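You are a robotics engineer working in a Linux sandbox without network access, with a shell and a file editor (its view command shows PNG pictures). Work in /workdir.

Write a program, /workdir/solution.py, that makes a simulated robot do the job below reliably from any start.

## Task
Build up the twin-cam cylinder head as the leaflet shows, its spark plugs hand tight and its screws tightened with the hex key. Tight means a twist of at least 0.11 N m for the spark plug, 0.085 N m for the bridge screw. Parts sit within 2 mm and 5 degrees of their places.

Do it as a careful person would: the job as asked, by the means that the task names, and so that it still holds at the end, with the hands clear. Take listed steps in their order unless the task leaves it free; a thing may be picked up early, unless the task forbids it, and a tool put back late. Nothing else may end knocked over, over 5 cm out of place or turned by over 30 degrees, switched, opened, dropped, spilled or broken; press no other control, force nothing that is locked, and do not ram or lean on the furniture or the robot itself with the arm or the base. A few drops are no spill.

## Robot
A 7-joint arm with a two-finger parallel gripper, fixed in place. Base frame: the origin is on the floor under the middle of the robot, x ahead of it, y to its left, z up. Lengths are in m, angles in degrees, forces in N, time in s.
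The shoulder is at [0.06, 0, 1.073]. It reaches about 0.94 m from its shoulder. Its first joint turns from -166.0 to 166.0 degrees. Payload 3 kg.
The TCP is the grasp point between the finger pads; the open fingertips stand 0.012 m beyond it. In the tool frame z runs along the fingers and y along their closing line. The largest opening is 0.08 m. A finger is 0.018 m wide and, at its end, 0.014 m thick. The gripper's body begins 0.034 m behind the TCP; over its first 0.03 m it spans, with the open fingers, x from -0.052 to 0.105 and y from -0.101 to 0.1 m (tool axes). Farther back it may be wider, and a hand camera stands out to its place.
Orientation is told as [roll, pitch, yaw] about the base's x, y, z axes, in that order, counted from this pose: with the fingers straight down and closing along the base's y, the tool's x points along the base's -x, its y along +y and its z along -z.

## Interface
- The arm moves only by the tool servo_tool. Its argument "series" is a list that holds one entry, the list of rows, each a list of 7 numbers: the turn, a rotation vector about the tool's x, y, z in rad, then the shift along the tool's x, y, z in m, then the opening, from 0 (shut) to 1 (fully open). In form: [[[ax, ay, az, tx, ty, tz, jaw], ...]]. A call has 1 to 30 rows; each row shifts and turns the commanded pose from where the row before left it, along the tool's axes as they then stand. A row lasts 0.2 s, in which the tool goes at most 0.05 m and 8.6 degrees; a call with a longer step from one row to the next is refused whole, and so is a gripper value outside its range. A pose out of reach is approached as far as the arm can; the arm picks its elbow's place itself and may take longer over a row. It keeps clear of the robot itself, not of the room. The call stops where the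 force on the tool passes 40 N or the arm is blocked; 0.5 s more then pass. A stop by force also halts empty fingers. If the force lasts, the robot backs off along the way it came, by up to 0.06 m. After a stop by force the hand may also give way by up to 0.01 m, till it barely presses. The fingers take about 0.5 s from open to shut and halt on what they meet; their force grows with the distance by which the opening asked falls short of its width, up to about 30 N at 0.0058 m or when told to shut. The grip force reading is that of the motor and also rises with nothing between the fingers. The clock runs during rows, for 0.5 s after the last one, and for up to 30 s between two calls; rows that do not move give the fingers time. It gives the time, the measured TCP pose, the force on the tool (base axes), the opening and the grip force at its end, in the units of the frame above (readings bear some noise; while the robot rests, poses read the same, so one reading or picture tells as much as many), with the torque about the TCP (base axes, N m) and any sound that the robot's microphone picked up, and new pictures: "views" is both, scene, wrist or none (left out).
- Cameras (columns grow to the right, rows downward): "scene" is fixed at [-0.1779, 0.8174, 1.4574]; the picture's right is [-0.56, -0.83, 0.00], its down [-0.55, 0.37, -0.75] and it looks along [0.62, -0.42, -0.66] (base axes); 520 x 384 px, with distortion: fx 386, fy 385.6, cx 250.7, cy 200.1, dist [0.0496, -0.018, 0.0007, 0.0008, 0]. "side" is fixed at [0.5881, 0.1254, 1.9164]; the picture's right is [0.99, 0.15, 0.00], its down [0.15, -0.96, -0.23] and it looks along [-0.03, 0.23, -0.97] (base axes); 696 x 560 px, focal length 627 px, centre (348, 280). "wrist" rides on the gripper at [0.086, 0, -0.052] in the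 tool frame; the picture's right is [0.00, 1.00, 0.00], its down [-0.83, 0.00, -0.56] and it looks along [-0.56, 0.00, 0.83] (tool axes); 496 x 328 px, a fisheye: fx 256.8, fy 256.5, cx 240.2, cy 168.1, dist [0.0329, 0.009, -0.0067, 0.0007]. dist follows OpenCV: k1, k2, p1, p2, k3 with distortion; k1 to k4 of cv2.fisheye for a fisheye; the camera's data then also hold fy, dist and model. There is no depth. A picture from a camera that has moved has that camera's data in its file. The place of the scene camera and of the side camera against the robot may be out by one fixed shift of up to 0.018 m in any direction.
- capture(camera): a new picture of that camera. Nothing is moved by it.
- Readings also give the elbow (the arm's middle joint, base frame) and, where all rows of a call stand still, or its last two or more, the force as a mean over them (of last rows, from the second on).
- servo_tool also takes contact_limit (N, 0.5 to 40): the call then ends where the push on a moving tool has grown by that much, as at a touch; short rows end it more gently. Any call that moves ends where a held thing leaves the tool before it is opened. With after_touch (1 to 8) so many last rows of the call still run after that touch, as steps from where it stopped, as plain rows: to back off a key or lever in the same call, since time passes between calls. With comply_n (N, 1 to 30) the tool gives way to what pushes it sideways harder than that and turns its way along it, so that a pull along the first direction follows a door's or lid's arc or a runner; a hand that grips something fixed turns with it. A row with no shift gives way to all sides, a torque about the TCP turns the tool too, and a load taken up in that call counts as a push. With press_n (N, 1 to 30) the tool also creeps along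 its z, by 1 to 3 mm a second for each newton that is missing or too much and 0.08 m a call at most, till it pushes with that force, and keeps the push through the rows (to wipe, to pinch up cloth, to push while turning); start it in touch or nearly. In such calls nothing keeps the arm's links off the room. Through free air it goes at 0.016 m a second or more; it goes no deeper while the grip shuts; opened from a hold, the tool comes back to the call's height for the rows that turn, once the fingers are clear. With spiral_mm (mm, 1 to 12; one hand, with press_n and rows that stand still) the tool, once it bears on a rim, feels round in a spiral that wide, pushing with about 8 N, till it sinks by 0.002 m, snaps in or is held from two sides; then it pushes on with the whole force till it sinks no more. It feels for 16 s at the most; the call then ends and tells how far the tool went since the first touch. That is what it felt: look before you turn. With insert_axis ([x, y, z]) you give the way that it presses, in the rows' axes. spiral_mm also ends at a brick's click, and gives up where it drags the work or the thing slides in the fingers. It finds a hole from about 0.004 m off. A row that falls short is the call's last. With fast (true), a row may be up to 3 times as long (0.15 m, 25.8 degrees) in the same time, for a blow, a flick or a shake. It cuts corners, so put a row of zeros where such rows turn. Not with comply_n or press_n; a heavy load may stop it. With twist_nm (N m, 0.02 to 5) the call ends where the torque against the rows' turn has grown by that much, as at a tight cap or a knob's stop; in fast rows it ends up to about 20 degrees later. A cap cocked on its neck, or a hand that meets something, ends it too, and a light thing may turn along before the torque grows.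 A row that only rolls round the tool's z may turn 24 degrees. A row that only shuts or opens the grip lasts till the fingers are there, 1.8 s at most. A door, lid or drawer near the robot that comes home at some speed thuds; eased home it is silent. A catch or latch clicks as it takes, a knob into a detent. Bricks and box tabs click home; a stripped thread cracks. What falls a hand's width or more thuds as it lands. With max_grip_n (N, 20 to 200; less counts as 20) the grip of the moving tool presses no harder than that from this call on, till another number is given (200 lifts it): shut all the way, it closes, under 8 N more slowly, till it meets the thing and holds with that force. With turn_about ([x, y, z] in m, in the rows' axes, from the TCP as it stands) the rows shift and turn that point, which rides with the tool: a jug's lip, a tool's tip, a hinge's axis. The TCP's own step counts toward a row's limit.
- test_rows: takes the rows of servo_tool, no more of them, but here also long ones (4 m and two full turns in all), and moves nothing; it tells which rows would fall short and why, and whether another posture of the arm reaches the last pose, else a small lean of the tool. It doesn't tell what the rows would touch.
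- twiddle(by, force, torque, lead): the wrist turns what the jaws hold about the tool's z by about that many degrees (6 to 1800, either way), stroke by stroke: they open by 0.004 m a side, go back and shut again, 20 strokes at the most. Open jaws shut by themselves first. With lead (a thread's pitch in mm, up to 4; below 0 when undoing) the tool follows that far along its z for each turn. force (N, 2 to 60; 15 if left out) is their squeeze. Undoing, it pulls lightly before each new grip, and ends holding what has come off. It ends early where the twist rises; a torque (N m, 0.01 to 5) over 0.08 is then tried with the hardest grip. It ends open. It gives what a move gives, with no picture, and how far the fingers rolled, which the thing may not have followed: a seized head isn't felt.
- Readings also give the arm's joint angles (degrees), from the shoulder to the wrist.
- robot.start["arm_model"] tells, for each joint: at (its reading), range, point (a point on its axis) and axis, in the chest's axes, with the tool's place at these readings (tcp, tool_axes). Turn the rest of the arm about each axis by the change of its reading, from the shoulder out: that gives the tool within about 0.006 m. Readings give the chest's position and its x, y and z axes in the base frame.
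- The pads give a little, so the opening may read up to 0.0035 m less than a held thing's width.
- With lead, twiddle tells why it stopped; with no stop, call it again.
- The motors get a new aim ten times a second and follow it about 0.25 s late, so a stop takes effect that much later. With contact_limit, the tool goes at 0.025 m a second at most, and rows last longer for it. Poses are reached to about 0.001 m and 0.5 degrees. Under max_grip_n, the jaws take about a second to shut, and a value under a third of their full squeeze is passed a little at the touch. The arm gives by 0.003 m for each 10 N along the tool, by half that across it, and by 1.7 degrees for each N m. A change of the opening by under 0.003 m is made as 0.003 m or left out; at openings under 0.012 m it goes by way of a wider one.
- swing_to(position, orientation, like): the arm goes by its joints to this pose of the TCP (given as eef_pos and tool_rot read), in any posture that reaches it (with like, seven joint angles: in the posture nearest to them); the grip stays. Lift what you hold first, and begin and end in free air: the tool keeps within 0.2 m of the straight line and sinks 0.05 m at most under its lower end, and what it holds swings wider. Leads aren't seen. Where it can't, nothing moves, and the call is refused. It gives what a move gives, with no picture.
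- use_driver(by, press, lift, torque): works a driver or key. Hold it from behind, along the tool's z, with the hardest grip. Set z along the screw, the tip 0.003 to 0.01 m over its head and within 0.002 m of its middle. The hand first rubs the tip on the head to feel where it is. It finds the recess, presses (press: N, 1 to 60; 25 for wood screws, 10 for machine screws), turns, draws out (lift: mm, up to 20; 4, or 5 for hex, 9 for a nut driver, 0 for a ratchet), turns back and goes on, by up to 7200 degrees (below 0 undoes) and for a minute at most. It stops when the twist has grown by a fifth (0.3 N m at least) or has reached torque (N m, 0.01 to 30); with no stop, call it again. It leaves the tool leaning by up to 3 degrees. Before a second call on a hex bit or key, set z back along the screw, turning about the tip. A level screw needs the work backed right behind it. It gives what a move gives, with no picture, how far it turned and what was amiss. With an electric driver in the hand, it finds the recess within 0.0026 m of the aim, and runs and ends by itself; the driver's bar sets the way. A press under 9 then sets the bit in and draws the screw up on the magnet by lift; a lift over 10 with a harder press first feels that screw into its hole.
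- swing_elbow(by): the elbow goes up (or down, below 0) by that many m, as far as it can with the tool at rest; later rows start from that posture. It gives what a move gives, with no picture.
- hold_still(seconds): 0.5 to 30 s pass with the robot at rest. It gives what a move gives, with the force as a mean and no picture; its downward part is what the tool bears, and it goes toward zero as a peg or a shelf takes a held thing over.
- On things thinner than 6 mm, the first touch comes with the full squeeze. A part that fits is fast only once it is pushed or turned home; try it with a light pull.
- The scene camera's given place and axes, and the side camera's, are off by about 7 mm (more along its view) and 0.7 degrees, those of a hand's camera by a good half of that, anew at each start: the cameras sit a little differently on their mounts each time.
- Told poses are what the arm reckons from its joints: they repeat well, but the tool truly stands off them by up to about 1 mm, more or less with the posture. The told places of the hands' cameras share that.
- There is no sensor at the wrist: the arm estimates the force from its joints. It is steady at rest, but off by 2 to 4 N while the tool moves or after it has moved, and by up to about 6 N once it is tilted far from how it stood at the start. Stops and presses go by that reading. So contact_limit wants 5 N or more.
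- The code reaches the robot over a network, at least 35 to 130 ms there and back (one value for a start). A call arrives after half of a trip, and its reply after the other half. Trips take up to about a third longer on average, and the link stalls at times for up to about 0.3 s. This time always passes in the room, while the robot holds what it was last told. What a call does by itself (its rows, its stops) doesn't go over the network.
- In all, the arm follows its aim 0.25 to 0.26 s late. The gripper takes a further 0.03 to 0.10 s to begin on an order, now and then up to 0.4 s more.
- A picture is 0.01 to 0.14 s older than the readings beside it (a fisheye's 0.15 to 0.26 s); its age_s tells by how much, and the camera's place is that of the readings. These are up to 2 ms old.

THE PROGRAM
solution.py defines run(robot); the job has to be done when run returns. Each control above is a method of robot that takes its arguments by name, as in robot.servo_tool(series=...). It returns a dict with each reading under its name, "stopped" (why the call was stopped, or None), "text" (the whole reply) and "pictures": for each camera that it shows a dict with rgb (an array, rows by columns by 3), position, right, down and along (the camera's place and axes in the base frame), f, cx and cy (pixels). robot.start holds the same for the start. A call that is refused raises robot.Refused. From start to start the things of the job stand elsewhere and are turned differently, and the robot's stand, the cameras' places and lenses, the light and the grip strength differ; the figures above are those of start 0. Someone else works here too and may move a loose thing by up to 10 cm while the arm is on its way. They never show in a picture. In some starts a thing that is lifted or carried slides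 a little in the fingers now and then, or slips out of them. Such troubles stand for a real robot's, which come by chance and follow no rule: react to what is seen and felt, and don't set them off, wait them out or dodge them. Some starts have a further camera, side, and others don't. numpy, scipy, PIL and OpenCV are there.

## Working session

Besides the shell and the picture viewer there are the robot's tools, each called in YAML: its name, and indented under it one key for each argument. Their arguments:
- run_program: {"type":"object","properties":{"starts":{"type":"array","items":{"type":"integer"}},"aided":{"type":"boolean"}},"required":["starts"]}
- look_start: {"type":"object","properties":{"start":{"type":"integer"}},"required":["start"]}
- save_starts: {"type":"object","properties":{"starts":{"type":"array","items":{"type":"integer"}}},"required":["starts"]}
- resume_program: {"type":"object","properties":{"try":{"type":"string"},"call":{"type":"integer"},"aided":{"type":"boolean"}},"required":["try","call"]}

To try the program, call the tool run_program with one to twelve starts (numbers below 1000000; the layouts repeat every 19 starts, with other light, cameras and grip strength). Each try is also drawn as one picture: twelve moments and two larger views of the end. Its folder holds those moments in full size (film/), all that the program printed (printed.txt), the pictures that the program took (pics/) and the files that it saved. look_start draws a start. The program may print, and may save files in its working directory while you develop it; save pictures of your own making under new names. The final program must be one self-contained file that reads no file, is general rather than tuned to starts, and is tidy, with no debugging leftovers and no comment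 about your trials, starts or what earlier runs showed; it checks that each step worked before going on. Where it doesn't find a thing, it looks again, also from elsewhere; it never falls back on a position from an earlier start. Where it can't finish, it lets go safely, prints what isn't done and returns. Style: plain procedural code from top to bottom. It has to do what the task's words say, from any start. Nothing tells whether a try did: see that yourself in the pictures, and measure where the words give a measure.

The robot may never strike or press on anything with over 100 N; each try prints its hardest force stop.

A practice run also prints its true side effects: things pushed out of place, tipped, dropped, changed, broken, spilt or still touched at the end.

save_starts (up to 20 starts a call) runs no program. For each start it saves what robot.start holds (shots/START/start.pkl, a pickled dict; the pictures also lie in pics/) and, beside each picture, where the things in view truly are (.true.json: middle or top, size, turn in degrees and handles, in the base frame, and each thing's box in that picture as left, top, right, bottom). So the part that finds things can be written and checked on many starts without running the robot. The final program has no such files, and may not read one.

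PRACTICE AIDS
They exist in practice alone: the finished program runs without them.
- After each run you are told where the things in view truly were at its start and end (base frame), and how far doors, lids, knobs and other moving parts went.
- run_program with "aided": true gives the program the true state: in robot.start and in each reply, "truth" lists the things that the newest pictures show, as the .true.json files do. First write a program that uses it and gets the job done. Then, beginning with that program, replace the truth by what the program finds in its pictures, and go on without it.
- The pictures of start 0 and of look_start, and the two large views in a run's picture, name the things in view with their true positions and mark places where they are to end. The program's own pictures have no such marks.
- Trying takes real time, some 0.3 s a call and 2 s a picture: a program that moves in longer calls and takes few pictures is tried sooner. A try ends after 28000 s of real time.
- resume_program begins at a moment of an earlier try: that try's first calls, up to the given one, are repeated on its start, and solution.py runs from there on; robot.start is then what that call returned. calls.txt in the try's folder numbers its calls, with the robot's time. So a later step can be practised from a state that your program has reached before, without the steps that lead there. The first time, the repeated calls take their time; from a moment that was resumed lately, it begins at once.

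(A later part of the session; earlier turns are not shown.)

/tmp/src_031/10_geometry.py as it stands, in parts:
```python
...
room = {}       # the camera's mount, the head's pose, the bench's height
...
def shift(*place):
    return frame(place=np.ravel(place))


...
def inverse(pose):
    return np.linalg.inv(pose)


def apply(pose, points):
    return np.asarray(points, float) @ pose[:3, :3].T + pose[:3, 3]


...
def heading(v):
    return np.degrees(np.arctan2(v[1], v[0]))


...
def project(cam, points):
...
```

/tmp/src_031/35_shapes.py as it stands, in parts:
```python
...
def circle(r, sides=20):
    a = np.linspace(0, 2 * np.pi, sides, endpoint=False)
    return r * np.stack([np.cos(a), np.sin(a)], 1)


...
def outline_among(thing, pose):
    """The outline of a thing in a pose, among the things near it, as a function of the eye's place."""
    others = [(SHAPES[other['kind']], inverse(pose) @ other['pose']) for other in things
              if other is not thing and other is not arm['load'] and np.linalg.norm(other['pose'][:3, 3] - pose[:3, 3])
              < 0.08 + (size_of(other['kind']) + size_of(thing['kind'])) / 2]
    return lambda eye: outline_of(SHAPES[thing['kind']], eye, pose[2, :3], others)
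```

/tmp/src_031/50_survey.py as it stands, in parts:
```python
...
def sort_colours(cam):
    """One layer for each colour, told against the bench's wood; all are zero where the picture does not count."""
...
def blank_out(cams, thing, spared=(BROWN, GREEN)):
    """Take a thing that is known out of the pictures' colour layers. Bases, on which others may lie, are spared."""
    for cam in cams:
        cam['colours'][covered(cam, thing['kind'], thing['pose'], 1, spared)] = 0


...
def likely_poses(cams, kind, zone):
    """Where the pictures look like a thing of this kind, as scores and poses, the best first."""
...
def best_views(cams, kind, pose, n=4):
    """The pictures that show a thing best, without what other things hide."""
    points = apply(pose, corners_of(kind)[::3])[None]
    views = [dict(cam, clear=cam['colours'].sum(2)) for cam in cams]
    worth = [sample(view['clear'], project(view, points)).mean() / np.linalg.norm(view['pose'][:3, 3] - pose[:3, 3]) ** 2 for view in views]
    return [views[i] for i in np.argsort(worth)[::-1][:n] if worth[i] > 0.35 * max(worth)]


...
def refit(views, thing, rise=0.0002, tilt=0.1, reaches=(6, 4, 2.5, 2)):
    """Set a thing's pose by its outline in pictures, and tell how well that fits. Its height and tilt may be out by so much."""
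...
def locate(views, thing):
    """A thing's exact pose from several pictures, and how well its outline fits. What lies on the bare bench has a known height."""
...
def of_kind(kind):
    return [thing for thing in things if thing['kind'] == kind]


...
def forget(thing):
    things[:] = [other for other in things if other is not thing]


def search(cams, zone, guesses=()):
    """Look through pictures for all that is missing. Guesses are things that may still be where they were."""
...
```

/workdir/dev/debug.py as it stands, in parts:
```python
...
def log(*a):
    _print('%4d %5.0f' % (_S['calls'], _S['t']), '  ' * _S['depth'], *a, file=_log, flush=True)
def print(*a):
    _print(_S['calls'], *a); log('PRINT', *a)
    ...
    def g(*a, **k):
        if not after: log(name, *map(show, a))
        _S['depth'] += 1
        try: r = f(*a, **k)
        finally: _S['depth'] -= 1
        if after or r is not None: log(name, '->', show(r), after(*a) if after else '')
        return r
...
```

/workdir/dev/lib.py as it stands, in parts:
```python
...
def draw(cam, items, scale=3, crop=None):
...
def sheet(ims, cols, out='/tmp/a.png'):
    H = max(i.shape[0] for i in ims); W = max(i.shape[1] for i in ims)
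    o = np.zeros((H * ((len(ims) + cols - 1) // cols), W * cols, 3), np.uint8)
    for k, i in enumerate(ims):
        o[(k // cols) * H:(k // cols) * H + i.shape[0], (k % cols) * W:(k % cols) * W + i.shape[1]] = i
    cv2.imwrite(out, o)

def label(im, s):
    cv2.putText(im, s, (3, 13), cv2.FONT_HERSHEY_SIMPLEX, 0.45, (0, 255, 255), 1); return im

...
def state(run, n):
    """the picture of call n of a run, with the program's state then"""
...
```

```bash
cd /workdir; W=170 dev/lg 031_start54 500 700 'refit\|forget\|best_pick\|look_round\|recover\|lower\|gauge ' | head -80
```

```text
 500 1387 sits -> True 
 500 1387 install screw <-88.0 64.0 20.7|0 0 1> 0.009 0.0108
 500 1387 approach screw<140.1 -156.4 -79.4|-0.86 -0.50 0.10> <115.8 -170.5 -65.3|0.42 0.24 -0.87> 0.017 
 506 1400 grasp -> None grip(use 0 w 10) n5 open 8.6
 507 1401 insert <-98.9 62.1 59.1|0.81 0.14 -0.57> 0.0108
 508 1404 * servo_tool <18.2 -86.3 81.2|0.21 0.20 -0.96> heard: thud | stopped in row 9: the held thing left the tool; the commanded pose is now the measured one
 508 1404 PRINT Trying again: the screw has slipped out of the fingers
 509 1405 find_again screw<29.0 -64.8 -87.1|-0.37 -0.87 0.33>
 516 1428 FOUND screw<45.2 -100.9 -78.9|1 0.03 0.05> TRUE-me [-150.9 -4.2 4.4] tilt 101 me 87.1
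 516 1428 approach screw<123.5 -204.0 -79.5|-0.58 -0.81 0.10> <107.9 -225.6 -68.5|-0.06 -0.08 -0.99> 0.017 
 523 1455 grasp -> None grip(use 1 w 10) n8 open 8.6
 528 1468 find_again screw<-390.5 -95.0 -79.3|-0.99 0.01 0.10>
 534 1485 FOUND screw<-389.7 -94.5 -79.4|-0.99 -0.01 0.10> TRUE-me [314.5 -9.8 4.2] tilt 101 me 84.0
 534 1485 approach screw<-389.7 -94.5 -79.4|-0.99 -0.01 0.10> <-418.3 -94.9 -65.4|0.63 0.01 -0.78> 0.017 
 540 1498 grasp -> None grip(use 0 w 10) n2 open 8.6
 541 1498 insert <-77.7 67.7 59.5|-0.66 -0.24 -0.71> 0.0108
 551 1517 sits -> True 
 551 1517 install screw <88.0 -64.0 20.7|0 0 1> 0.009 0.0108
 551 1517 plan_drag -> {thing=screw<-101.9 -93.8 -72.4|0.72 -0.68 -0.13> grip=grip(use 3 w 0) tool=<-86.3 -126.4 -63.5|0.13 0.28 -0.95> step=<-179.5 -702.3 -821.7|0 0 1> 
 551 1517 plan_drag -> {thing=screw<45.2 -100.9 -78.9|1 0.03 0.05> grip=grip(use 3 w 0) tool=<74.7 -115.8 -66.4|-0.04 0.29 -0.96> step=<-140.3 -679.5 -821.7|0 0 1> cost=1
 551 1517 drag {thing=screw<-101.9 -93.8 -72.4|0.72 -0.68 -0.13> grip=grip(use 3 w 0) tool=<-86.3 -126.4 -63.5|0.13 0.28 -0.95> step=<-179.5 -702.3 -821.7|0 0 1> cost=14.
 551 1517 approach screw<-101.9 -93.8 -72.4|0.72 -0.68 -0.13> <-86.3 -126.4 -63.5|0.13 0.28 -0.95> 0
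 557 1550 * servo_tool <-66.2 -164.6 -66.6|0.12 0.29 -0.95> 
 559 1552 find_again screw<-82.9 -132.3 -72.4|0.74 -0.66 -0.13>
 566 1575 FOUND screw<-107.1 -99.3 -70.8|0.82 -0.57 0.09> TRUE-me [ 2. 2.7 -8.2] tilt 84 me 84.9
 566 1575 approach screw<-107.1 -99.3 -70.8|0.82 -0.57 0.09> <-93.2 -108.0 -58.0|-0.05 0.38 -0.92> 0.039 
 568 1589 approach -> False 
 568 1589 approach screw<-107.4 -105.8 -70.8|0.80 -0.59 0.09> <-98.3 -120.0 -60.9|0.23 0.35 -0.91> 0.038 
 570 1600 approach -> False 
 570 1600 approach screw<-113.1 -106.6 -70.8|0.81 -0.57 0.09> <-105.7 -124.0 -63.5|0.26 0.37 -0.89> 0.038 
 578 1620 find_again screw<-114.3 -108.0 -70.8|0.81 -0.57 0.09>
 584 1637 FOUND screw<-105.9 -99.8 -71.0|0.83 -0.55 0.11> TRUE-me [ 0.7 3. -8.5] tilt 84 me 83.4
 584 1637 PRINT Trying again: the fingers did not get hold of the screw
 584 1637 approach screw<-105.9 -99.8 -71.0|0.83 -0.55 0.11> <-94.0 -110.6 -59.0|0.04 0.39 -0.92> 0.036 
 586 1652 find_again screw<-105.9 -99.8 -71.0|0.83 -0.55 0.11>
 592 1669 FOUND screw<-95.5 -104.5 -79.5|-0.72 0.68 0.14> TRUE-me [ 14. -11.1 -0.3] tilt 84 me 81.9
 592 1669 approach -> False 
 592 1669 plan_drag -> {thing=screw<45.2 -100.9 -78.9|1 0.03 0.05> grip=grip(use 3 w 0) tool=<74.7 -115.8 -66.4|-0.04 0.29 -0.96> step=<-140.3 -679.5 -821.7|0 0 1> cost=1
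 592 1669 plan_drag -> {cost=inf} 
 592 1669 drag {thing=screw<45.2 -100.9 -78.9|1 0.03 0.05> grip=grip(use 3 w 0) tool=<74.7 -115.8 -66.4|-0.04 0.29 -0.96> step=<-140.3 -679.5 -821.7|0 0 1> cost=18.21}
 592 1669 approach screw<45.2 -100.9 -78.9|1 0.03 0.05> <74.7 -115.8 -66.4|-0.04 0.29 -0.96> 0
 600 1698 find_again screw<44.6 -101.5 -78.9|0.99 0.09 0.05>
 606 1716 FOUND screw<38.0 -104.6 -79.9|0.98 0.15 0.16> TRUE-me [-145.5 -2.8 -0.3] tilt 84 me 80.5
 606 1716 plan_drag -> {cost=inf} 
 606 1716 plan_drag -> {thing=screw<38.0 -104.6 -79.9|0.98 0.15 0.16> grip=grip(use 3 w 0) tool=<66.0 -116.6 -64.8|-0.08 0.41 -0.91> step=<-122.8 -675.6 -821.7|0 0 1> cos
 606 1716 drag {thing=screw<38.0 -104.6 -79.9|0.98 0.15 0.16> grip=grip(use 3 w 0) tool=<66.0 -116.6 -64.8|-0.08 0.41 -0.91> step=<-122.8 -675.6 -821.7|0 0 1> cost=22.34}
 606 1716 approach screw<38.0 -104.6 -79.9|0.98 0.15 0.16> <66.0 -116.6 -64.8|-0.08 0.41 -0.91> 0
 608 1731 approach -> False 
 608 1731 plan_drag -> {cost=inf} 
 608 1731 plan_drag -> {thing=screw<38.0 -104.0 -79.9|0.98 0.07 0.16> grip=grip(use 3 w 0) tool=<65.0 -110.3 -61.1|0 0.50 -0.87> step=<-139.6 -677.0 -821.7|0 0 1> cost=18
 608 1731 drag {thing=screw<38.0 -104.0 -79.9|0.98 0.07 0.16> grip=grip(use 3 w 0) tool=<65.0 -110.3 -61.1|0 0.50 -0.87> step=<-139.6 -677.0 -821.7|0 0 1> cost=18.64}
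 608 1731 approach screw<38.0 -104.0 -79.9|0.98 0.07 0.16> <65.0 -110.3 -61.1|0 0.50 -0.87> 0
 615 1754 find_again screw<51.4 -107.3 -80.0|0.98 0.06 0.16>
 622 1777 FOUND screw<48.3 -109.8 -79.1|0.94 0.34 0.07> TRUE-me [-155.2 -0.6 0.4] tilt 84 me 86.0
 622 1777 plan_drag -> {cost=inf} 
 622 1777 plan_drag -> {thing=screw<48.3 -109.8 -79.1|0.94 0.34 0.07> grip=grip(use 3 w 0) tool=<74.9 -105.1 -58.6|-0.34 0.61 -0.71> step=<-299.2 -741.2 -821.7|0 0 1> cos
 622 1777 drag {thing=screw<48.3 -109.8 -79.1|0.94 0.34 0.07> grip=grip(use 3 w 0) tool=<74.9 -105.1 -58.6|-0.34 0.61 -0.71> step=<-299.2 -741.2 -821.7|0 0 1> cost=23.54}
 622 1777 approach screw<48.3 -109.8 -79.1|0.94 0.34 0.07> <74.9 -105.1 -58.6|-0.34 0.61 -0.71> 0
 628 1808 * servo_tool <-21.1 -185.4 -65.5|-0.33 0.62 -0.71> 
 630 1810 find_again screw<-48.1 -190.9 -79.1|0.94 0.33 0.07>
 637 1835 FOUND screw<38.4 -118.5 -79.1|0.80 0.59 0.07> TRUE-me [-143.2 4.2 0.4] tilt 84 me 86.0
 637 1835 approach screw<38.4 -118.5 -79.1|0.80 0.59 0.07> <51.0 -110.5 -64.9|0.05 0.48 -0.88> 0.036 
 643 1856 grasp -> None grip(use 1 w 29) n266 open 3.2
 649 1871 find_again screw<-397.2 -81.8 -78.0|-0.50 -0.86 0.11>
 655 1889 FOUND screw<-409.5 -77.9 -79.4|0.25 -0.96 0.10> TRUE-me [313.1 -12.7 0.1] tilt 84 me 84.0
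 655 1889 approach screw<-409.5 -77.9 -79.4|0.25 -0.96 0.10> <-402.4 -105.0 -65.3|-0.12 0.47 -0.87> 0.017 
 661 1903 grasp -> None grip(use 0 w 10) n5 open 8.6
 662 1904 insert <95.1 -72.5 59.1|-0.53 0.63 -0.57> 0.0108
 672 1924 sits -> True 
 672 1924 install screw <88.0 64.0 20.7|0 0 1> 0.009 0.0108
 672 1924 plan_drag -> {cost=inf} 
 672 1924 rake screw ..
 672 1924 plan_stroke -> {gain=0.5521 thing=screw<-95.5 -104.5 -79.5|-0.72 0.68 0.14> tools=[<-101.4 -111.5 23.1|0.13 0.11 -0.98> <-149.4 -111.4 23.1|0.13 0.11 -0.98>] st
 672 1924 approach key<400.5 35.6 31.1|0 0 1> <399.0 35.1 30.7|0.47 0.16 -0.87> 0.0235 
 678 1950 grasp -> None grip(use 1 w 16) n4 open 16.7
 679 1951 * servo_tool <399.0 34.4 75.3|0.47 0.16 -0.87> stopped in row 4: the held thing left the tool; the commanded pose is now the measured one
 679 1951 PRINT Trying again: the arm did not get there: stopped in row 4: the held thing left the tool; the commanded pose is now the measured one
 680 1952 find_again key<400.0 34.8 -35.9|0.01 0 1>
 687 1975 search -> None missing ['key']
 694 1995 search -> None missing ['key']
```

```bash
cd /workdir; grep -h "gauge_roll" runs/031_*/log.txt | awk '{print $3,$5,$(NF-3),$(NF-2)}' | paste - - - - | column -t; for s in 44 45 53 55 56 59 61 66 68 76 84; do echo -n "$s: "; grep "gauge_roll\|roll_back [a-z]" runs/031_start$s/log.txt | awk '/roll_back/{printf "RB "} /gauge_roll/{printf "%s(%s) ", $5, $(NF-2)}'; echo; done; W=170 dev/lg 031_start61 800 1070 'refit\|forget\|best_pick\|look_round\|recover\|lower\|gauge \|plan_' | head -70
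```

```text
44: -1.339(2) 0.4625(1) -1.151(2) 0.3483(1) 
45: -1.354(1) 0.2139(1) -3.984(1) RB 1.626(4) 0.4779(1) 
53: -1.489(1) -1.029(0) -3.684(0) RB -0.7987(4) -0.6524(0) 
55: -4.365(0) RB 1.214(3) 0.06611(0) 1.16(3) 0.3723(0) 
56: -4.317(1) RB -4.238(1) RB -0.914(3) -6.668(6) RB -18.88(1) RB 20.56(21) RB 0.3962(1) -1.053(3) 0.5656(1) 
59: -4.172(0) RB -1.788(3) -0.1868(0) -1.022(3) -0.1458(0) 
61: -0.3014(3) 3.56(4) RB -0.3748(0) 1.705(3) -0.2542(0) 
66: 4.456(9) RB 7.137(9) RB -1.485(1) 2.297(3) -3.787(1) RB -3.516(1) RB -0.001594(4) 2.075(3) 
68: -6.903(3) RB -0.5774(3) 3.668(4) RB -0.65(0) -0.8177(3) -0.478(0) 
76: -0.6362(4) 0.9515(1) -0.8414(3) 0.5534(1) 
84: -2.99(1) -1.602(1) -3.606(1) RB 1.979(4) -1.645(1) 
 805 2295 * servo_tool <182.6 -22.2 -66.8|-0.36 -0.09 -0.93> 
 807 2297 find_again screw<152.7 -3.6 -72.8|0.52 -0.84 -0.15>
 813 2314 FOUND screw<121.5 24.2 -71.1|0.53 -0.84 0.10> TRUE-me [-41.2 -76.4 106.8] tilt 0 me 84.3
 813 2314 approach screw<121.5 24.2 -71.1|0.53 -0.84 0.10> <131.2 11.6 -58.2|-0.48 -0.15 -0.87> 0.04 
 815 2327 find_again screw<121.5 24.2 -71.1|0.53 -0.84 0.10>
 821 2341 FOUND screw<120.4 25.2 -75.1|0.47 -0.88 -0.06> TRUE-me [-39.1 -76.7 113.2] tilt 0 me 93.6
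 821 2341 approach -> False 
 821 2341 drag {thing=screw<120.4 25.2 -75.1|0.47 -0.88 -0.06> grip=grip(use 3 w 0) tool=<147.4 0.9 -63.7|-0.28 -0.18 -0.94> step=<-264.6 -592.1 -821.8|0 0 1> cost=18.37}
 821 2341 approach screw<120.4 25.2 -75.1|0.47 -0.88 -0.06> <147.4 0.9 -63.7|-0.28 -0.18 -0.94> 0
 823 2357 approach -> False 
 823 2357 drag {thing=screw<118.1 24.6 -75.0|0.54 -0.84 -0.06> grip=grip(use 3 w 0) tool=<147.0 2.4 -63.7|-0.27 -0.20 -0.94> step=<-262.2 -589.2 -821.8|0 0 1> cost=17.27}
 823 2357 approach screw<118.1 24.6 -75.0|0.54 -0.84 -0.06> <147.0 2.4 -63.7|-0.27 -0.20 -0.94> 0
 829 2377 * servo_tool <182.8 -23.8 -64.9|-0.26 -0.20 -0.94> 
 831 2379 find_again screw<152.4 -3.4 -75.0|0.56 -0.82 -0.06>
 837 2396 FOUND screw<124.4 26.2 -71.5|0.42 -0.89 0.19> TRUE-me [-42.4 -77.6 105.8] tilt 0 me 79.2
 837 2396 approach screw<124.4 26.2 -71.5|0.42 -0.89 0.19> <135.5 14.6 -58.2|-0.72 -0.11 -0.69> 0.039 
 839 2411 approach -> False 
 839 2411 approach screw<121.7 27.6 -71.5|0.40 -0.90 0.19> <132.5 15.8 -58.3|-0.72 -0.08 -0.69> 0.039 
 847 2429 find_again screw<122.0 27.7 -71.5|0.38 -0.90 0.19>
 853 2446 search -> None missing ['screw']
 862 2474 FOUND screw<123.6 28.8 -70.8|0.38 -0.91 0.15> TRUE-me [-40.9 -79.8 105.7] tilt 0 me 81.4
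 862 2474 PRINT Trying again: the fingers did not get hold of the screw
 862 2474 approach screw<123.6 28.8 -70.8|0.38 -0.91 0.15> <130.7 14.9 -57.1|-0.48 0.03 -0.88> 0.039 
 864 2486 find_again screw<123.6 28.8 -70.8|0.38 -0.91 0.15>
 870 2501 search -> None missing ['screw']
 879 2531 FOUND screw<123.4 28.1 -70.5|0.38 -0.91 0.14> TRUE-me [-40.7 -79.2 105.6] tilt 0 me 82.1
 879 2531 approach -> False 
 879 2531 approach screw<123.4 28.1 -70.5|0.38 -0.91 0.14> <134.2 15.4 -58.1|-0.73 -0.04 -0.68> 0.039 
 888 2559 find_again screw<121.9 27.5 -70.5|0.39 -0.91 0.14>
 894 2577 search -> None missing ['screw']
 903 2604 FOUND screw<123.3 28.2 -70.7|0.38 -0.91 0.15> TRUE-me [-40.7 -79.2 105.7] tilt 0 me 81.6
 903 2604 PRINT Trying again: the fingers did not get hold of the screw
 903 2604 approach screw<123.3 28.2 -70.7|0.38 -0.91 0.15> <133.5 16.3 -57.3|-0.52 -0.24 -0.82> 0.038 
 905 2616 find_again screw<123.3 28.2 -70.7|0.38 -0.91 0.15>
 911 2630 search -> None missing ['screw']
 920 2660 FOUND screw<123.3 28.3 -71.1|0.39 -0.91 0.14> TRUE-me [-40.8 -79.4 106. ] tilt 0 me 81.8
 920 2660 approach -> False 
 920 2660 approach screw<123.3 28.3 -71.1|0.39 -0.91 0.14> <130.7 14.4 -57.4|-0.48 0.03 -0.88> 0.039 
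 922 2672 find_again screw<123.3 28.3 -71.1|0.39 -0.91 0.14>
 928 2687 search -> None missing ['screw']
 937 2717 FOUND screw<123.6 28.5 -70.8|0.40 -0.91 0.14> TRUE-me [-41.3 -79.7 105.8] tilt 0 me 81.9
 937 2717 approach -> False 
 937 2717 approach screw<123.6 28.5 -70.8|0.40 -0.91 0.14> <134.7 16.1 -58.3|-0.73 -0.05 -0.68> 0.039 
 946 2744 find_again screw<122.1 27.5 -70.8|0.40 -0.91 0.14>
 952 2762 FOUND screw<121.9 24.8 -72.3|0.32 -0.92 0.23> TRUE-me [-38.4 -75.8 105.9] tilt 0 me 76.5
 952 2762 PRINT Trying again: the fingers did not get hold of the screw
 952 2762 approach screw<121.9 24.8 -72.3|0.32 -0.92 0.23> <129.7 12.3 -57.7|-0.59 -0.04 -0.81> 0.039 
 954 2773 find_again screw<121.9 24.8 -72.3|0.32 -0.92 0.23>
 960 2788 FOUND screw<135.0 -1.4 -78.7|-0.46 0.88 0.10> TRUE-me [-39.5 -77.2 114.4] tilt 0 me 84.4
 960 2788 approach -> False 
 960 2788 drag {thing=screw<135.0 -1.4 -78.7|-0.46 0.88 0.10> grip=grip(use 3 w 0) tool=<126.9 24.6 -57.2|-0.78 -0.04 -0.62> step=<-241.6 -614.3 -821.8|0 0 1> cost=41.65}
 960 2788 approach screw<135.0 -1.4 -78.7|-0.46 0.88 0.10> <126.9 24.6 -57.2|-0.78 -0.04 -0.62> 0
 974 2834 PRINT Trying again: the fingers met something on the way to the screw
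 974 2834 approach screw<136.1 -1.3 -78.7|-0.51 0.86 0.10> <129.7 12.0 -64.1|-0.50 -0.01 -0.87> 0.039 
 977 2849 find_again screw<136.1 -1.3 -78.7|-0.51 0.86 0.10>
 983 2864 search -> None missing ['screw']
 992 2894 FOUND screw<123.6 28.1 -70.5|0.36 -0.92 0.12> TRUE-me [-40.6 -79. 105.9] tilt 0 me 83.1
 992 2894 approach -> False 
 992 2894 approach screw<123.6 28.1 -70.5|0.36 -0.92 0.12> <128.9 13.9 -55.4|-0.50 -0.22 -0.84> 0.038 
 994 2907 approach -> False 
 994 2907 approach screw<127.6 29.8 -70.6|0.40 -0.91 0.12> <137.5 17.6 -59.1|-0.49 -0.29 -0.82> 0.04 
 996 2916 approach -> False 
 996 2916 approach screw<127.8 31.8 -70.6|0.40 -0.91 0.12> <137.8 19.7 -59.2|-0.49 -0.29 -0.82> 0.04 
1005 2939 find_again screw<127.6 31.7 -70.6|0.42 -0.90 0.12>
1011 2957 FOUND screw<122.9 28.6 -71.0|0.41 -0.90 0.17> TRUE-me [-40.7 -79.9 105.6] tilt 0 me 80.3
1011 2957 PRINT Trying again: the fingers did not get hold of the screw
1011 2957 approach screw<122.9 28.6 -71.0|0.41 -0.90 0.17> <133.4 17.3 -57.3|-0.50 -0.27 -0.82> 0.038 
1013 2970 find_again screw<122.9 28.6 -71.0|0.41 -0.90 0.17>
1019 2984 search -> None missing ['screw']
1028 3015 FOUND screw<123.2 28.5 -70.7|0.39 -0.91 0.14> TRUE-me [-40.7 -79.6 105.8] tilt 0 me 82.2bash: column: command not found
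```

```bash
cd /workdir/dev; export OMP_NUM_THREADS=1 OPENBLAS_NUM_THREADS=1; ls ../runs/031_start54/c06[7-9]*; cat > t80.py <<'E'
from lib import *
ims=[]
for n in [int(f[-8:-4]) for f in sorted(glob.glob('/workdir/runs/031_start54/c06[7-8]*.pkl'))][-6:]:
    cam=state('031_start54/',n); ims.append(label(draw(cam,[],1.1),str(n)))
sheet(ims,3)
E
python3 t80.py
```

```text
../runs/031_start54/c0672.pkl
../runs/031_start54/c0674.pkl
../runs/031_start54/c0683.pkl
../runs/031_start54/c0685.pkl
../runs/031_start54/c0687.pkl
../runs/031_start54/c0690.pkl
../runs/031_start54/c0692.pkl
../runs/031_start54/c0694.pkl
```

View /tmp/a.png

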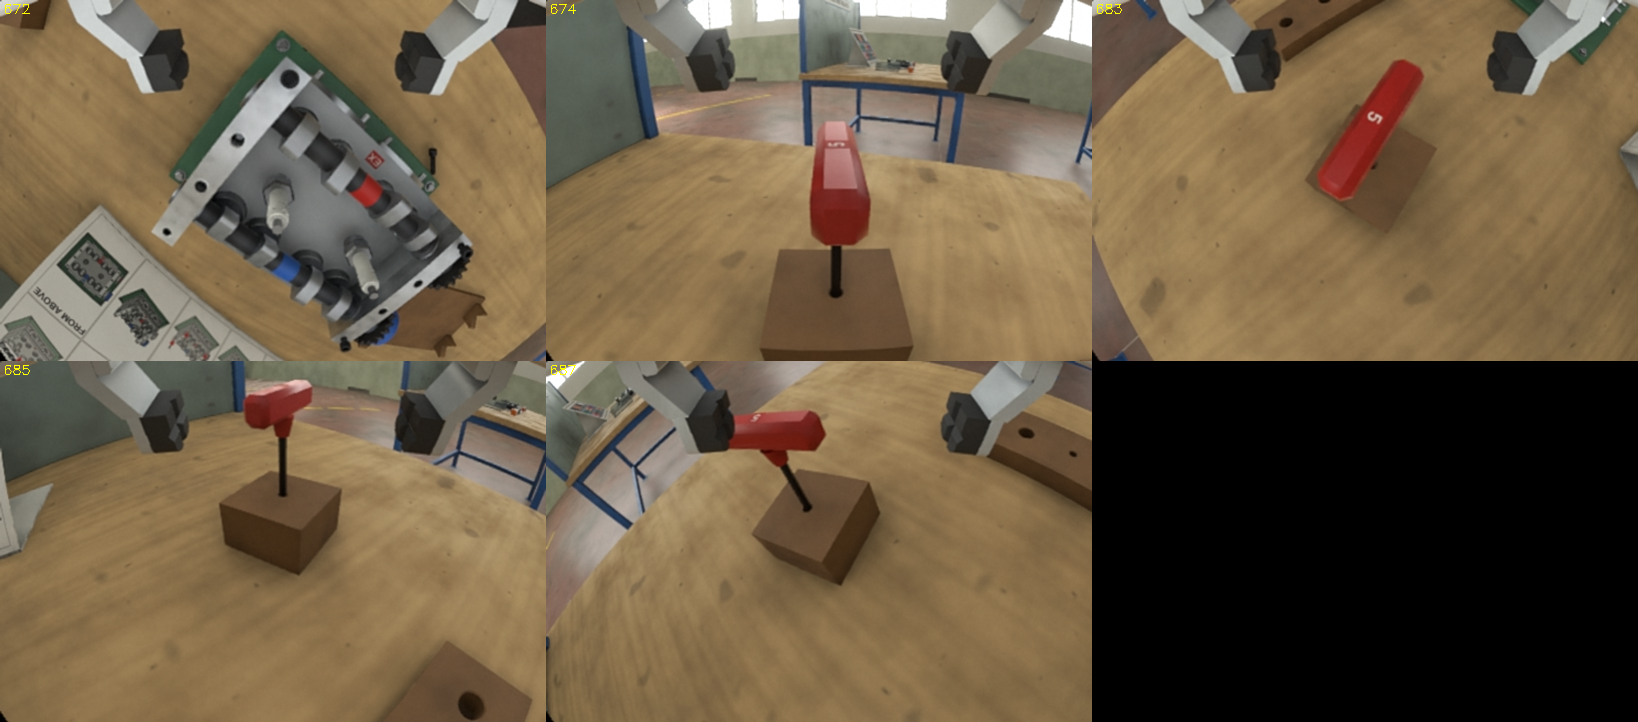

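```bash
cd /workdir/dev; export OMP_NUM_THREADS=1 OPENBLAS_NUM_THREADS=1; cat v2.py; cat > t81.py <<'E'
from lib import *
def hf(p): return (1000*apply(inverse(room['head']),p)).round(0)
cams=[state('031_start54/',n) for n in (683,685,687)]
for t in of_kind('key'): forget(t)
for c in cams: sort_colours(c)
for t in things: blank_out(cams,t)
st=of_kind('stand')[0]
for s,p in likely_poses(cams,'key',dict(pose=shift(st['pose'][:3,3]),half=(0.24,0.24)))[:4]:
    t=dict(kind='key',pose=p,fitted=False); v=best_views(cams,'key',p)
    print(round(s,2),hf(p[:3,3]),p[:3,2].round(2),len(v),locate(v,t),hf(t['pose'][:3,3]))
pal=np.array([[60,140,200],[0,0,0],[160,160,160],[255,255,255],[255,0,0],[0,0,255],[20,60,110],[0,160,0],[200,100,200],[0,0,0],[60,0,60]],np.float32)
sheet([np.ascontiguousarray((c['colours']@pal).astype(np.uint8)[::-1,::-1]) for c in cams],3)
E
python3 t81.py; ls ../runs/031_start61/c08[0-6]*.pkl | sed 's/.*c0//' | tr '\n' ' '
```

```text
# v2.py RUN n n n : pictures with overlays of known things and the load
from lib import *
import os
ims=[]
S=float(os.environ.get('S',1.5)); C=os.environ.get('C')
for n in map(int,sys.argv[2:]):
    cam=state(sys.argv[1],n); items=[]
    for t in things:
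        held = arm['load'] is not None and t is arm['load']
        P=cam['tool']@arm['held'] if held else t['pose']
        if t['kind']=='head' or os.environ.get('RAW'): continue
        if angle(P[:3,3]-cam['pose'][:3,3],cam['pose'][:3,2])<60:
            m=outline_of(SHAPES[t['kind']],apply(inverse(P),cam['pose'][:3,3]))[::2]
            if len(m): items.append((apply(P,m[:,:3]),(255,0,255) if held else (0,255,0)))
    im=draw(cam,items,S)
    if C:
        x0,y0,x1,y1=[int(int(v)*S) for v in C.split(',')]; im=im[y0:y1,x0:x1].copy()
    ims.append(label(im,str(n)))
sheet(ims,int(os.environ.get('N',2)))
0.76 [401.  40.  30.] [0. 0. 1.] 3 0.3808353808353808 [399.  35.  27.]
0.7 [407.   8. -73.] [-0.41 -0.91  0.05] 3 0.3103448275862069 [409.   8. -71.]
0.65 [384.  14. -73.] [0.41 0.91 0.05] 3 0.05993690851735016 [380.  13. -71.]
0.63 [422.  27. -73.] [0.47 0.88 0.05] 3 0.0 [416.  26. -74.]
801.pkl 809.pkl 811.pkl 813.pkl 815.pkl 817.pkl 819.pkl 821.pkl 823.pkl 825.pkl 833.pkl 835.pkl 837.pkl 839.pkl 841.pkl 849.pkl 851.pkl 853.pkl 855.pkl 857.pkl 860.pkl 862.pkl 864.pkl 866.pkl 868.pkl 
```

```bash
cd /workdir/dev; export OMP_NUM_THREADS=1 OPENBLAS_NUM_THREADS=1; cat >> t81.py <<'E'
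s,p=likely_poses(cams,'key',dict(pose=shift(st['pose'][:3,3]),half=(0.24,0.24)))[0]
t=dict(kind='key',pose=p,fitted=False); v=best_views(cams,'key',p)
print('yaw',heading(p[:3,0]),room['key yaw'])
for i in range(4):
    print(refit(v,t,0.003,4,(9,6,4,2.5)),hf(t['pose'][:3,3]),t['pose'][:3,2].round(2),heading(t['pose'][:3,0]))
t['pose']=p; locate(v,t)
sheet([draw(c,[(apply(t['pose'],outline_among(t,t['pose'])(apply(inverse(t['pose']),c['pose'][:3,3]))[:,:3]),(0,255,0))],3,(560,560)) for c in cams],3)
E
python3 t81.py | tail -5
```

```text
yaw -24.000000000336016 153.45542221350237
0.3783132530120482 [399.  35.  27.] [0.01 0.04 1.  ] -25.690260730555902
0.3768472906403941 [399.  35.  27.] [0.01 0.04 1.  ] -25.69161561574322
0.3768472906403941 [399.  35.  27.] [0.01 0.04 1.  ] -25.69811708479644
0.3793103448275862 [399.  35.  27.] [0.01 0.04 1.  ] -25.689782604871304
```

View /tmp/a.png

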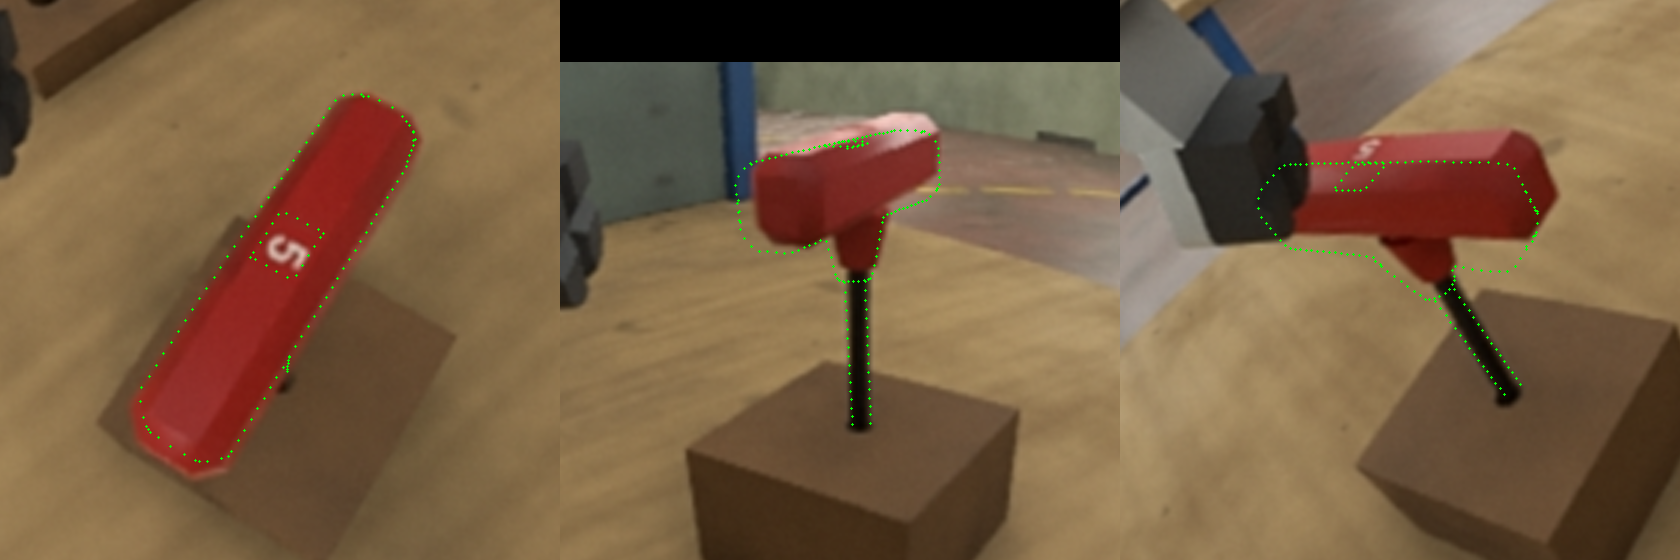

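```bash
cd /workdir/dev; export OMP_NUM_THREADS=1 OPENBLAS_NUM_THREADS=1; cat > t82.py <<'E'
# t82.py RUN x y z n n n : crops round a place (head frame, mm) with the outlines of loose things near it
from lib import *
import os
ims=[]; S=float(os.environ.get('S',4)); W=int(os.environ.get('W',400))
for n in map(int,sys.argv[5:]):
    cam=state(sys.argv[1],n); p=apply(room['head'],np.array(sys.argv[2:5],float)/1000)
    items=[(p[None],(0,0,255))]
    im=cv2.resize(np.clip(cam['rgb']*float(os.environ.get('G',1.3)),0,255).astype(np.uint8)[:,:,::-1],None,fx=S,fy=S,interpolation=cv2.INTER_CUBIC)
    for t in things:
        if not t['fitted'] and np.linalg.norm(t['pose'][:3,3]-p)<0.05 and not os.environ.get('RAW'):
            m=outline_among(t,t['pose'])(apply(inverse(t['pose']),cam['pose'][:3,3]))
            for q in project(cam,apply(t['pose'],m[:,:3])): cv2.circle(im,tuple(np.round((q+0.5)*S-0.5).astype(int)),1,(0,255,0),-1)
    c=((project(cam,p[None])[0]+0.5)*S).astype(int); im=np.pad(im,((W,W),(W,W),(0,0)))
    c=np.clip(c,0,[496*S,328*S]).astype(int)
    ims.append(label(np.ascontiguousarray(im[c[1]+W//2:c[1]+W//2+W,c[0]+W//2:c[0]+W//2+W][::-1,::-1]),str(n)))
sheet(ims,int(os.environ.get('N',4)))
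E
python3 t82.py 031_start61/ 128 14 -78 809 811 813 815 833 835 837 839
```

```text
(no output)
```

View /tmp/a.png

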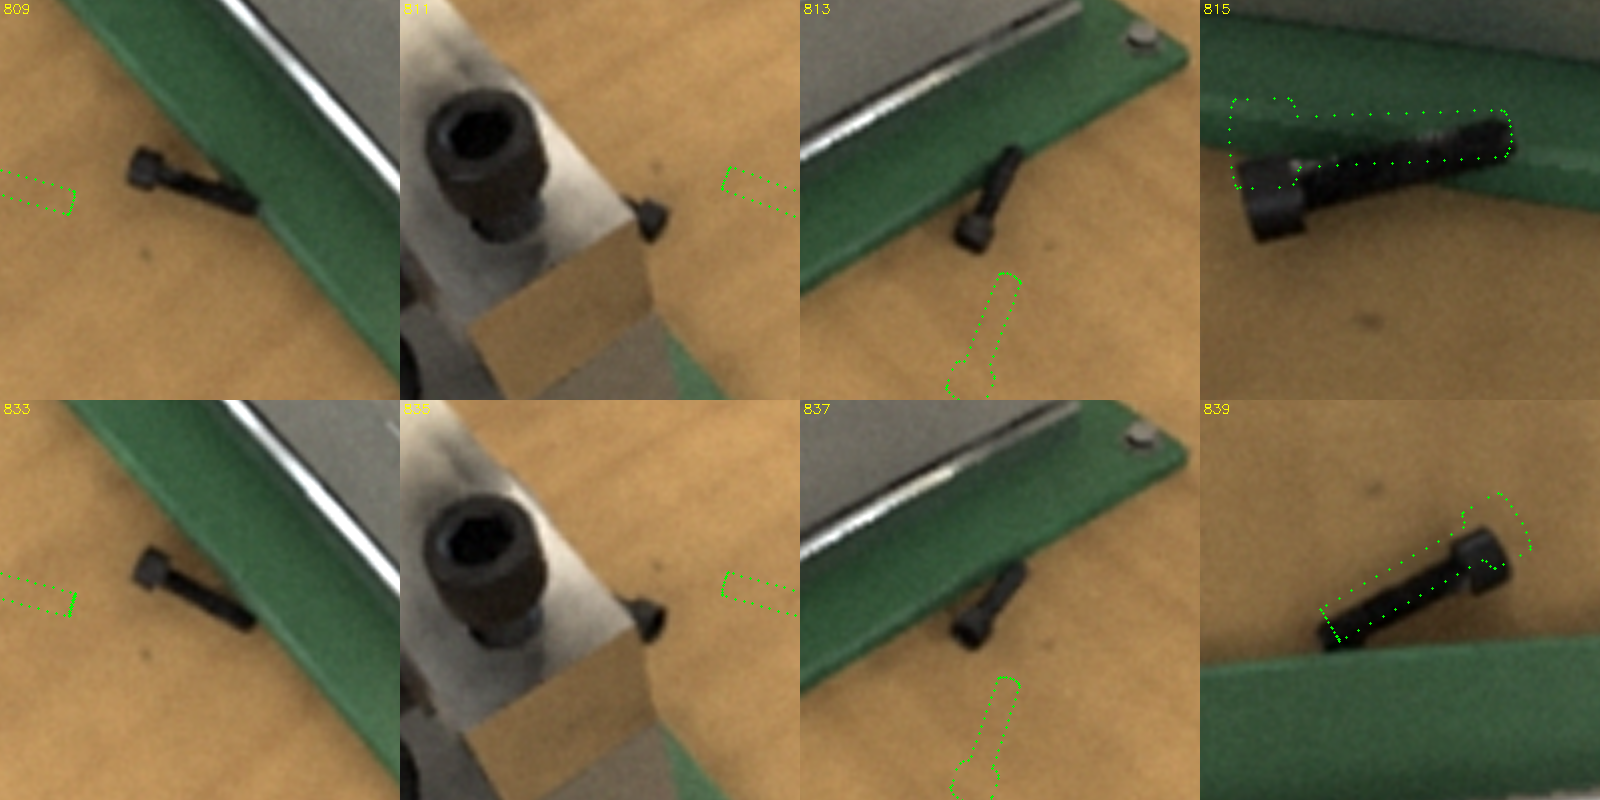

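```bash
cd /workdir/dev; cat > t83.py <<'E'
import glob,re,sys,numpy as np
P=r'<(-?[\d.]+) (-?[\d.]+) (-?[\d.]+)\|(-?[\d.]+) (-?[\d.]+) (-?[\d.]+)>'
for d in sorted(glob.glob('/workdir/runs/0[23]*')):
    if d.split('/')[-1][:3]<sys.argv[1]: continue
    try: L=open(d+'/log.txt').read().split('\n')
    except: continue
    for i,l in enumerate(L):
        m=re.search(r' drag \{thing=([a-z ]+)'+P+r' grip=grip\(use (\d).*? tool='+P,l)
        if not m: continue
        k=m[1]; a=np.array(m.groups()[1:7],float); use=m[8]; tool=np.array(m.groups()[8:14],float); exp=None; got=None
        for l2 in L[i+1:i+200]:
            if 'approach -> False' in l2 and exp is None: break
            if 'PRINT' in l2: break
            m2=re.search(r'find_again '+k+P,l2)
            if m2 and exp is None: exp=np.array(m2.groups(),float); n=l2.split()[0]
            m3=re.search(r'FOUND '+k+P,l2)
            if m3 and exp is not None: got=np.array(m3.groups(),float); break
        if exp is not None and got is not None and np.linalg.norm(exp[:2]-a[:2])>5:
            s=exp[:2]-a[:2]; g=got[:2]-a[:2]
            print(d.split('/')[-1],n,k,'use',use,a[:3].round(),'lean %.0f'%np.degrees(np.arccos(-tool[5])),'plan %.0f got %.0f aside %.0f'%(np.linalg.norm(s),g@s/np.linalg.norm(s),abs(np.cross([*g,0],[*s,0])[2])/np.linalg.norm(s)),'axis.step %.2f'%(a[3:5]@s/np.linalg.norm(s)))
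E
python3 t83.py 027 | sort -k3,3 -s | cut -c1-140
```

```text
028_start19 388 bridge use 3 [442. -43. -82.] lean 14 plan 159 got 159 aside 1 axis.step 0.00
028_start23 491 bridge use 3 [241.  36. -82.] lean 0 plan 40 got 39 aside 0 axis.step 0.00
028_start26 386 bridge use 3 [160. -24. -82.] lean 14 plan 82 got 65 aside 0 axis.step 0.00
028_start26 424 bridge use 3 [ -3. 148. -82.] lean 30 plan 158 got 158 aside 1 axis.step 0.00
028_start27 471 bridge use 3 [188. -12. -81.] lean 0 plan 57 got 56 aside 1 axis.step 0.00
028_start27 506 bridge use 3 [116. 151. -82.] lean 30 plan 55 got 50 aside 3 axis.step 0.00
028_start28 523 bridge use 3 [171.  22. -82.] lean 0 plan 59 got 46 aside 1 axis.step 0.00
028_start34 365 bridge use 3 [  45. -161.  -82.] lean 0 plan 39 got 33 aside 0 axis.step 0.00
028_start35 430 bridge use 3 [153. 135. -82.] lean 14 plan 18 got 10 aside 1 axis.step 0.00
028_start35 444 bridge use 3 [154. 125. -82.] lean 30 plan 19 got 18 aside 0 axis.step 0.00
028_start37 383 bridge use 3 [181.  34. -82.] lean 0 plan 86 got 85 aside 0 axis.step 0.00
029_start26 64 bridge use 3 [160. -24. -82.] lean 14 plan 81 got 78 aside 1 axis.step 0.00
029_start26 99 bridge use 3 [ -4. 146. -82.] lean 0 plan 158 got 158 aside 0 axis.step 0.00
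029_start34 81 bridge use 3 [  45. -162.  -82.] lean 0 plan 39 got 39 aside 0 axis.step 0.00
029_start37 87 bridge use 3 [181.  34. -82.] lean 0 plan 60 got 59 aside 0 axis.step 0.00
030_start42 531 bridge use 3 [241.  36. -82.] lean 0 plan 61 got 60 aside 0 axis.step 0.00
030_start49 385 bridge use 3 [286. 100. -82.] lean 0 plan 77 got 77 aside 0 axis.step 0.00
030_start49 422 bridge use 3 [176.  73. -81.] lean 0 plan 55 got 55 aside 1 axis.step 0.00
030_start50 385 bridge use 3 [ 87. 131. -82.] lean 14 plan 100 got 99 aside 1 axis.step 0.00
030_start57 380 bridge use 3 [441. -44. -82.] lean 14 plan 159 got 159 aside 1 axis.step 0.00
030_start65 429 bridge use 3 [188. -12. -82.] lean 0 plan 58 got 58 aside 0 axis.step 0.00
030_start65 465 bridge use 3 [115. 151. -82.] lean 14 plan 54 got 55 aside 0 axis.step 0.00
031_start45 393 bridge use 3 [159. -24. -82.] lean 14 plan 81 got 50 aside 7 axis.step 0.00
031_start45 427 bridge use 3 [ -3. 148. -82.] lean 30 plan 158 got 152 aside 0 axis.step 0.00
031_start45 473 bridge use 3 [ 99. 226. -73.] lean 0 plan 110 got 94 aside 0 axis.step 0.76
031_start53 380 bridge use 3 [  45. -161.  -82.] lean 0 plan 39 got 38 aside 0 axis.step 0.00
031_start54 452 bridge use 3 [152. 135. -82.] lean 14 plan 18 got 18 aside 0 axis.step 0.00
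031_start56 504 bridge use 3 [180.  34. -82.] lean 0 plan 58 got 79 aside 7 axis.step 0.00
031_start61 632 bridge use 3 [241.  36. -82.] lean 0 plan 61 got 61 aside 0 axis.step 0.00
031_start66 529 bridge use 3 [171.  21. -82.] lean 0 plan 85 got 85 aside 0 axis.step 0.00
031_start68 426 bridge use 3 [287. 101. -81.] lean 0 plan 77 got 78 aside 0 axis.step 0.00
031_start68 465 bridge use 3 [176.  74. -81.] lean 0 plan 56 got 56 aside 1 axis.step 0.00
031_start76 387 bridge use 3 [441. -44. -82.] lean 30 plan 158 got 158 aside 0 axis.step 0.00
031_start84 481 bridge use 3 [188. -12. -82.] lean 0 plan 57 got 56 aside 0 axis.step 0.00
031_start84 515 bridge use 3 [116. 151. -82.] lean 30 plan 57 got 56 aside 0 axis.step 0.00
028_start25 312 inlet cam use 2 [ 12. 159. -63.] lean 18 plan 121 got 122 aside 0 axis.step -0.01
028_start25 327 inlet cam use 2 [133. 165. -64.] lean 0 plan 120 got 120 aside 0 axis.step -0.01
031_start44 309 inlet cam use 2 [ 12. 159. -63.] lean 11 plan 120 got 119 aside 0 axis.step -0.02
031_start44 324 inlet cam use 2 [131. 164. -64.] lean 0 plan 57 got 57 aside 1 axis.step -0.71
030_start42 134 plug use 3 [429. -19. -72.] lean 34 plan 30 got 12 aside 12 axis.step -0.94
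030_start42 149 plug use 3 [421.  -4. -72.] lean 48 plan 27 got 21 aside 0 axis.step -0.93
030_start42 163 plug use 3 [400.  -0. -72.] lean 39 plan 32 got 35 aside 1 axis.step 0.91
030_start42 179 plug use 3 [425. -25. -72.] lean 40 plan 15 got 14 aside 0 axis.step -0.94
030_start42 195 plug use 3 [411. -24. -72.] lean 20 plan 15 got 13 aside 7 axis.step 0.95
030_start42 209 plug use 3 [425. -27. -72.] lean 28 plan 13 got 13 aside 1 axis.step -0.95
030_start60 89 plug use 3 [  76. -127.  -72.] lean 11 plan 59 got 59 aside 4 axis.step -1.00
031_start59 104 plug use 3 [492.  33. -72.] lean 28 plan 61 got 55 aside 3 axis.step 0.93
031_start61 119 plug use 3 [429. -19. -72.] lean 34 plan 6 got 11 aside 3 axis.step -0.96
031_start61 132 plug use 3 [418. -18. -71.] lean 34 plan 7 got 3 aside 7 axis.step 0.85
031_start61 147 plug use 3 [425. -17. -72.] lean 44 plan 29 got 33 aside 1 axis.step -0.93
031_start61 161 plug use 3 [392. -15. -71.] lean 24 plan 42 got 1 aside 0 axis.step 0.94
031_start61 175 plug use 3 [393. -15. -72.] lean 18 plan 42 got 1 aside 1 axis.step 0.94
031_start61 190 plug use 3 [393. -16. -72.] lean 43 plan 32 got 31 aside 0 axis.step 0.95
028_start19 612 screw use 3 [191.  93. -80.] lean 20 plan 28 got 323 aside 6 axis.step 0.93
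028_start2 521 screw use 3 [358. 101. -79.] lean 20 plan 61 got 3 aside 7 axis.step 0.94
028_start23 629 screw use 3 [111.  21. -78.] lean 37 plan 30 got 3 aside 7 axis.step 1.00
028_start23 645 screw use 3 [114.  22. -75.] lean 35 plan 28 got 2 aside 4 axis.step 1.00
028_start32 489 screw use 3 [ -2.  88. -74.] lean 31 plan 32 got 0 aside 1 axis.step 0.92
028_start32 502 screw use 3 [ -4.  88. -74.] lean 37 plan 31 got 1 aside 0 axis.step 0.91
028_start32 516 screw use 3 [ -3.  89. -73.] lean 30 plan 33 got 2 aside 0 axis.step 0.93
028_start32 529 screw use 3 [ -4.  91. -73.] lean 39 plan 16 got 1 aside 8 axis.step 0.94
028_start32 579 screw use 3 [  2.  97. -80.] lean 39 plan 30 got 3 aside 8 axis.step 0.99
028_start32 595 screw use 3 [  6. 105. -80.] lean 11 plan 30 got 0 aside 0 axis.step 0.93
028_start32 608 screw use 3 [  6. 105. -79.] lean 11 plan 30 got 4 aside 10 axis.step 0.92
028_start32 622 screw use 3 [ 11. 114. -79.] lean 30 plan 29 got 10 aside 4 axis.step -0.91
028_start35 562 screw use 3 [-102.  -94.  -73.] lean 18 plan 45 got -0 aside 3 axis.step 0.94
028_start35 580 screw use 3 [-95. -89. -77.] lean 16 plan 44 got -1 aside 6 axis.step 0.94
028_start35 597 screw use 3 [-98. -90. -78.] lean 35 plan 61 got 11 aside 13 axis.step 0.94
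028_start35 610 screw use 3 [-104. -105.  -79.] lean 18 plan 110 got 4 aside 2 axis.step -0.93
028_start35 623 screw use 3 [-108. -104.  -80.] lean 18 plan 94 got 0 aside 1 axis.step -0.94
028_start35 640 screw use 3 [-108. -103.  -80.] lean 43 plan 91 got 1 aside 1 axis.step -0.94
028_start35 654 screw use 3 [-109. -103.  -80.] lean 38 plan 97 got 1 aside 0 axis.step -0.94
028_start35 669 screw use 3 [-110. -103.  -80.] lean 24 plan 94 got 34 aside 25 axis.step -0.94
029_start24 324 screw use 3 [-135.  -36.  -79.] lean 11 plan 16 got 10 aside 3 axis.step -0.93
029_start24 338 screw use 3 [-129.  -44.  -80.] lean 20 plan 15 got 1 aside 1 axis.step 0.94
029_start24 352 screw use 3 [-130.  -45.  -79.] lean 11 plan 15 got 1 aside 1 axis.step 0.97
029_start24 366 screw use 3 [-132.  -45.  -79.] lean 11 plan 15 got 3 aside 0 axis.step 0.99
029_start24 380 screw use 3 [-134.  -43.  -79.] lean 11 plan 30 got 21 aside 7 axis.step -0.93
029_start24 453 screw use 3 [-121.  -57.  -78.] lean 11 plan 29 got 1 aside 3 axis.step 0.96
029_start24 467 screw use 3 [-122.  -60.  -80.] lean 24 plan 16 got 6 aside 7 axis.step 0.94
030_start42 696 screw use 3 [109.  21. -76.] lean 36 plan 32 got 5 aside 15 axis.step 0.94
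030_start51 469 screw use 3 [ -1.  89. -76.] lean 36 plan 29 got -0 aside 1 axis.step 1.00
030_start62 663 screw use 3 [-135.  -36.  -79.] lean 32 plan 15 got 2 aside 3 axis.step 0.99
030_start62 677 screw use 3 [-134.  -32.  -80.] lean 23 plan 16 got 4 aside 6 axis.step 0.93
030_start62 693 screw use 3 [-141.  -36.  -80.] lean 24 plan 126 got 38 aside 12 axis.step -0.94
030_start62 719 screw use 3 [-123.  -72.  -79.] lean 30 plan 109 got 4 aside 1 axis.step -0.94
030_start62 736 screw use 3 [-123.  -76.  -79.] lean 49 plan 61 got 27 aside 3 axis.step -0.95
031_start44 563 screw use 3 [  99. -106.  -79.] lean 11 plan 77 got -1 aside 1 axis.step 0.93
031_start44 577 screw use 3 [  99. -104.  -79.] lean 20 plan 77 got 75 aside 1 axis.step 0.93
031_start54 559 screw use 3 [-102.  -94.  -72.] lean 18 plan 43 got 3 aside 7 axis.step 0.93
031_start54 615 screw use 3 [  38. -104.  -80.] lean 30 plan 14 got 11 aside 3 axis.step 0.93
031_start54 630 screw use 3 [  48. -110.  -79.] lean 45 plan 126 got 13 aside 0 axis.step -0.94
031_start59 642 screw use 3 [359.  97. -79.] lean 16 plan 44 got 8 aside 6 axis.step 0.93
031_start59 656 screw use 3 [358.  87. -79.] lean 14 plan 14 got 0 aside 2 axis.step 0.93
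031_start61 779 screw use 3 [111.  21. -76.] lean 36 plan 33 got 3 aside 10 axis.step 0.96
031_start61 807 screw use 3 [120.  25. -73.] lean 22 plan 43 got 1 aside 0 axis.step 0.93
031_start61 831 screw use 3 [118.  25. -75.] lean 20 plan 44 got 4 aside 5 axis.step 0.95
031_start84 592 screw use 3 [ 157. -154.  -79.] lean 0 plan 110 got -0 aside 1 axis.step -0.94
031_start84 607 screw use 3 [ 157. -153.  -80.] lean 20 plan 109 got 3 aside 0 axis.step -0.94
031_start84 630 screw use 3 [ 156. -156.  -80.] lean 18 plan 93 got 1 aside 2 axis.step -0.94
031_start84 645 screw use 3 [ 153. -156.  -80.] lean 0 plan 73 got 9 aside 4 axis.step -0.99
031_start84 667 screw use 3 [ 156. -165.  -80.] lean 0 plan 93 got -0 aside 0 axis.step -0.92
031_start84 690 screw use 3 [ 156. -166.  -80.] lean 0 plan 92 got -0 aside 1 axis.step -0.92
031_start84 713 screw use 3 [ 157. -166.  -80.] lean 0 plan 110 got 0 aside 1 axis.step -0.95
031_start84 728 screw use 3 [ 159. -167.  -79.] lean 8 plan 58 got 10 aside 4 axis.step -1.00
```

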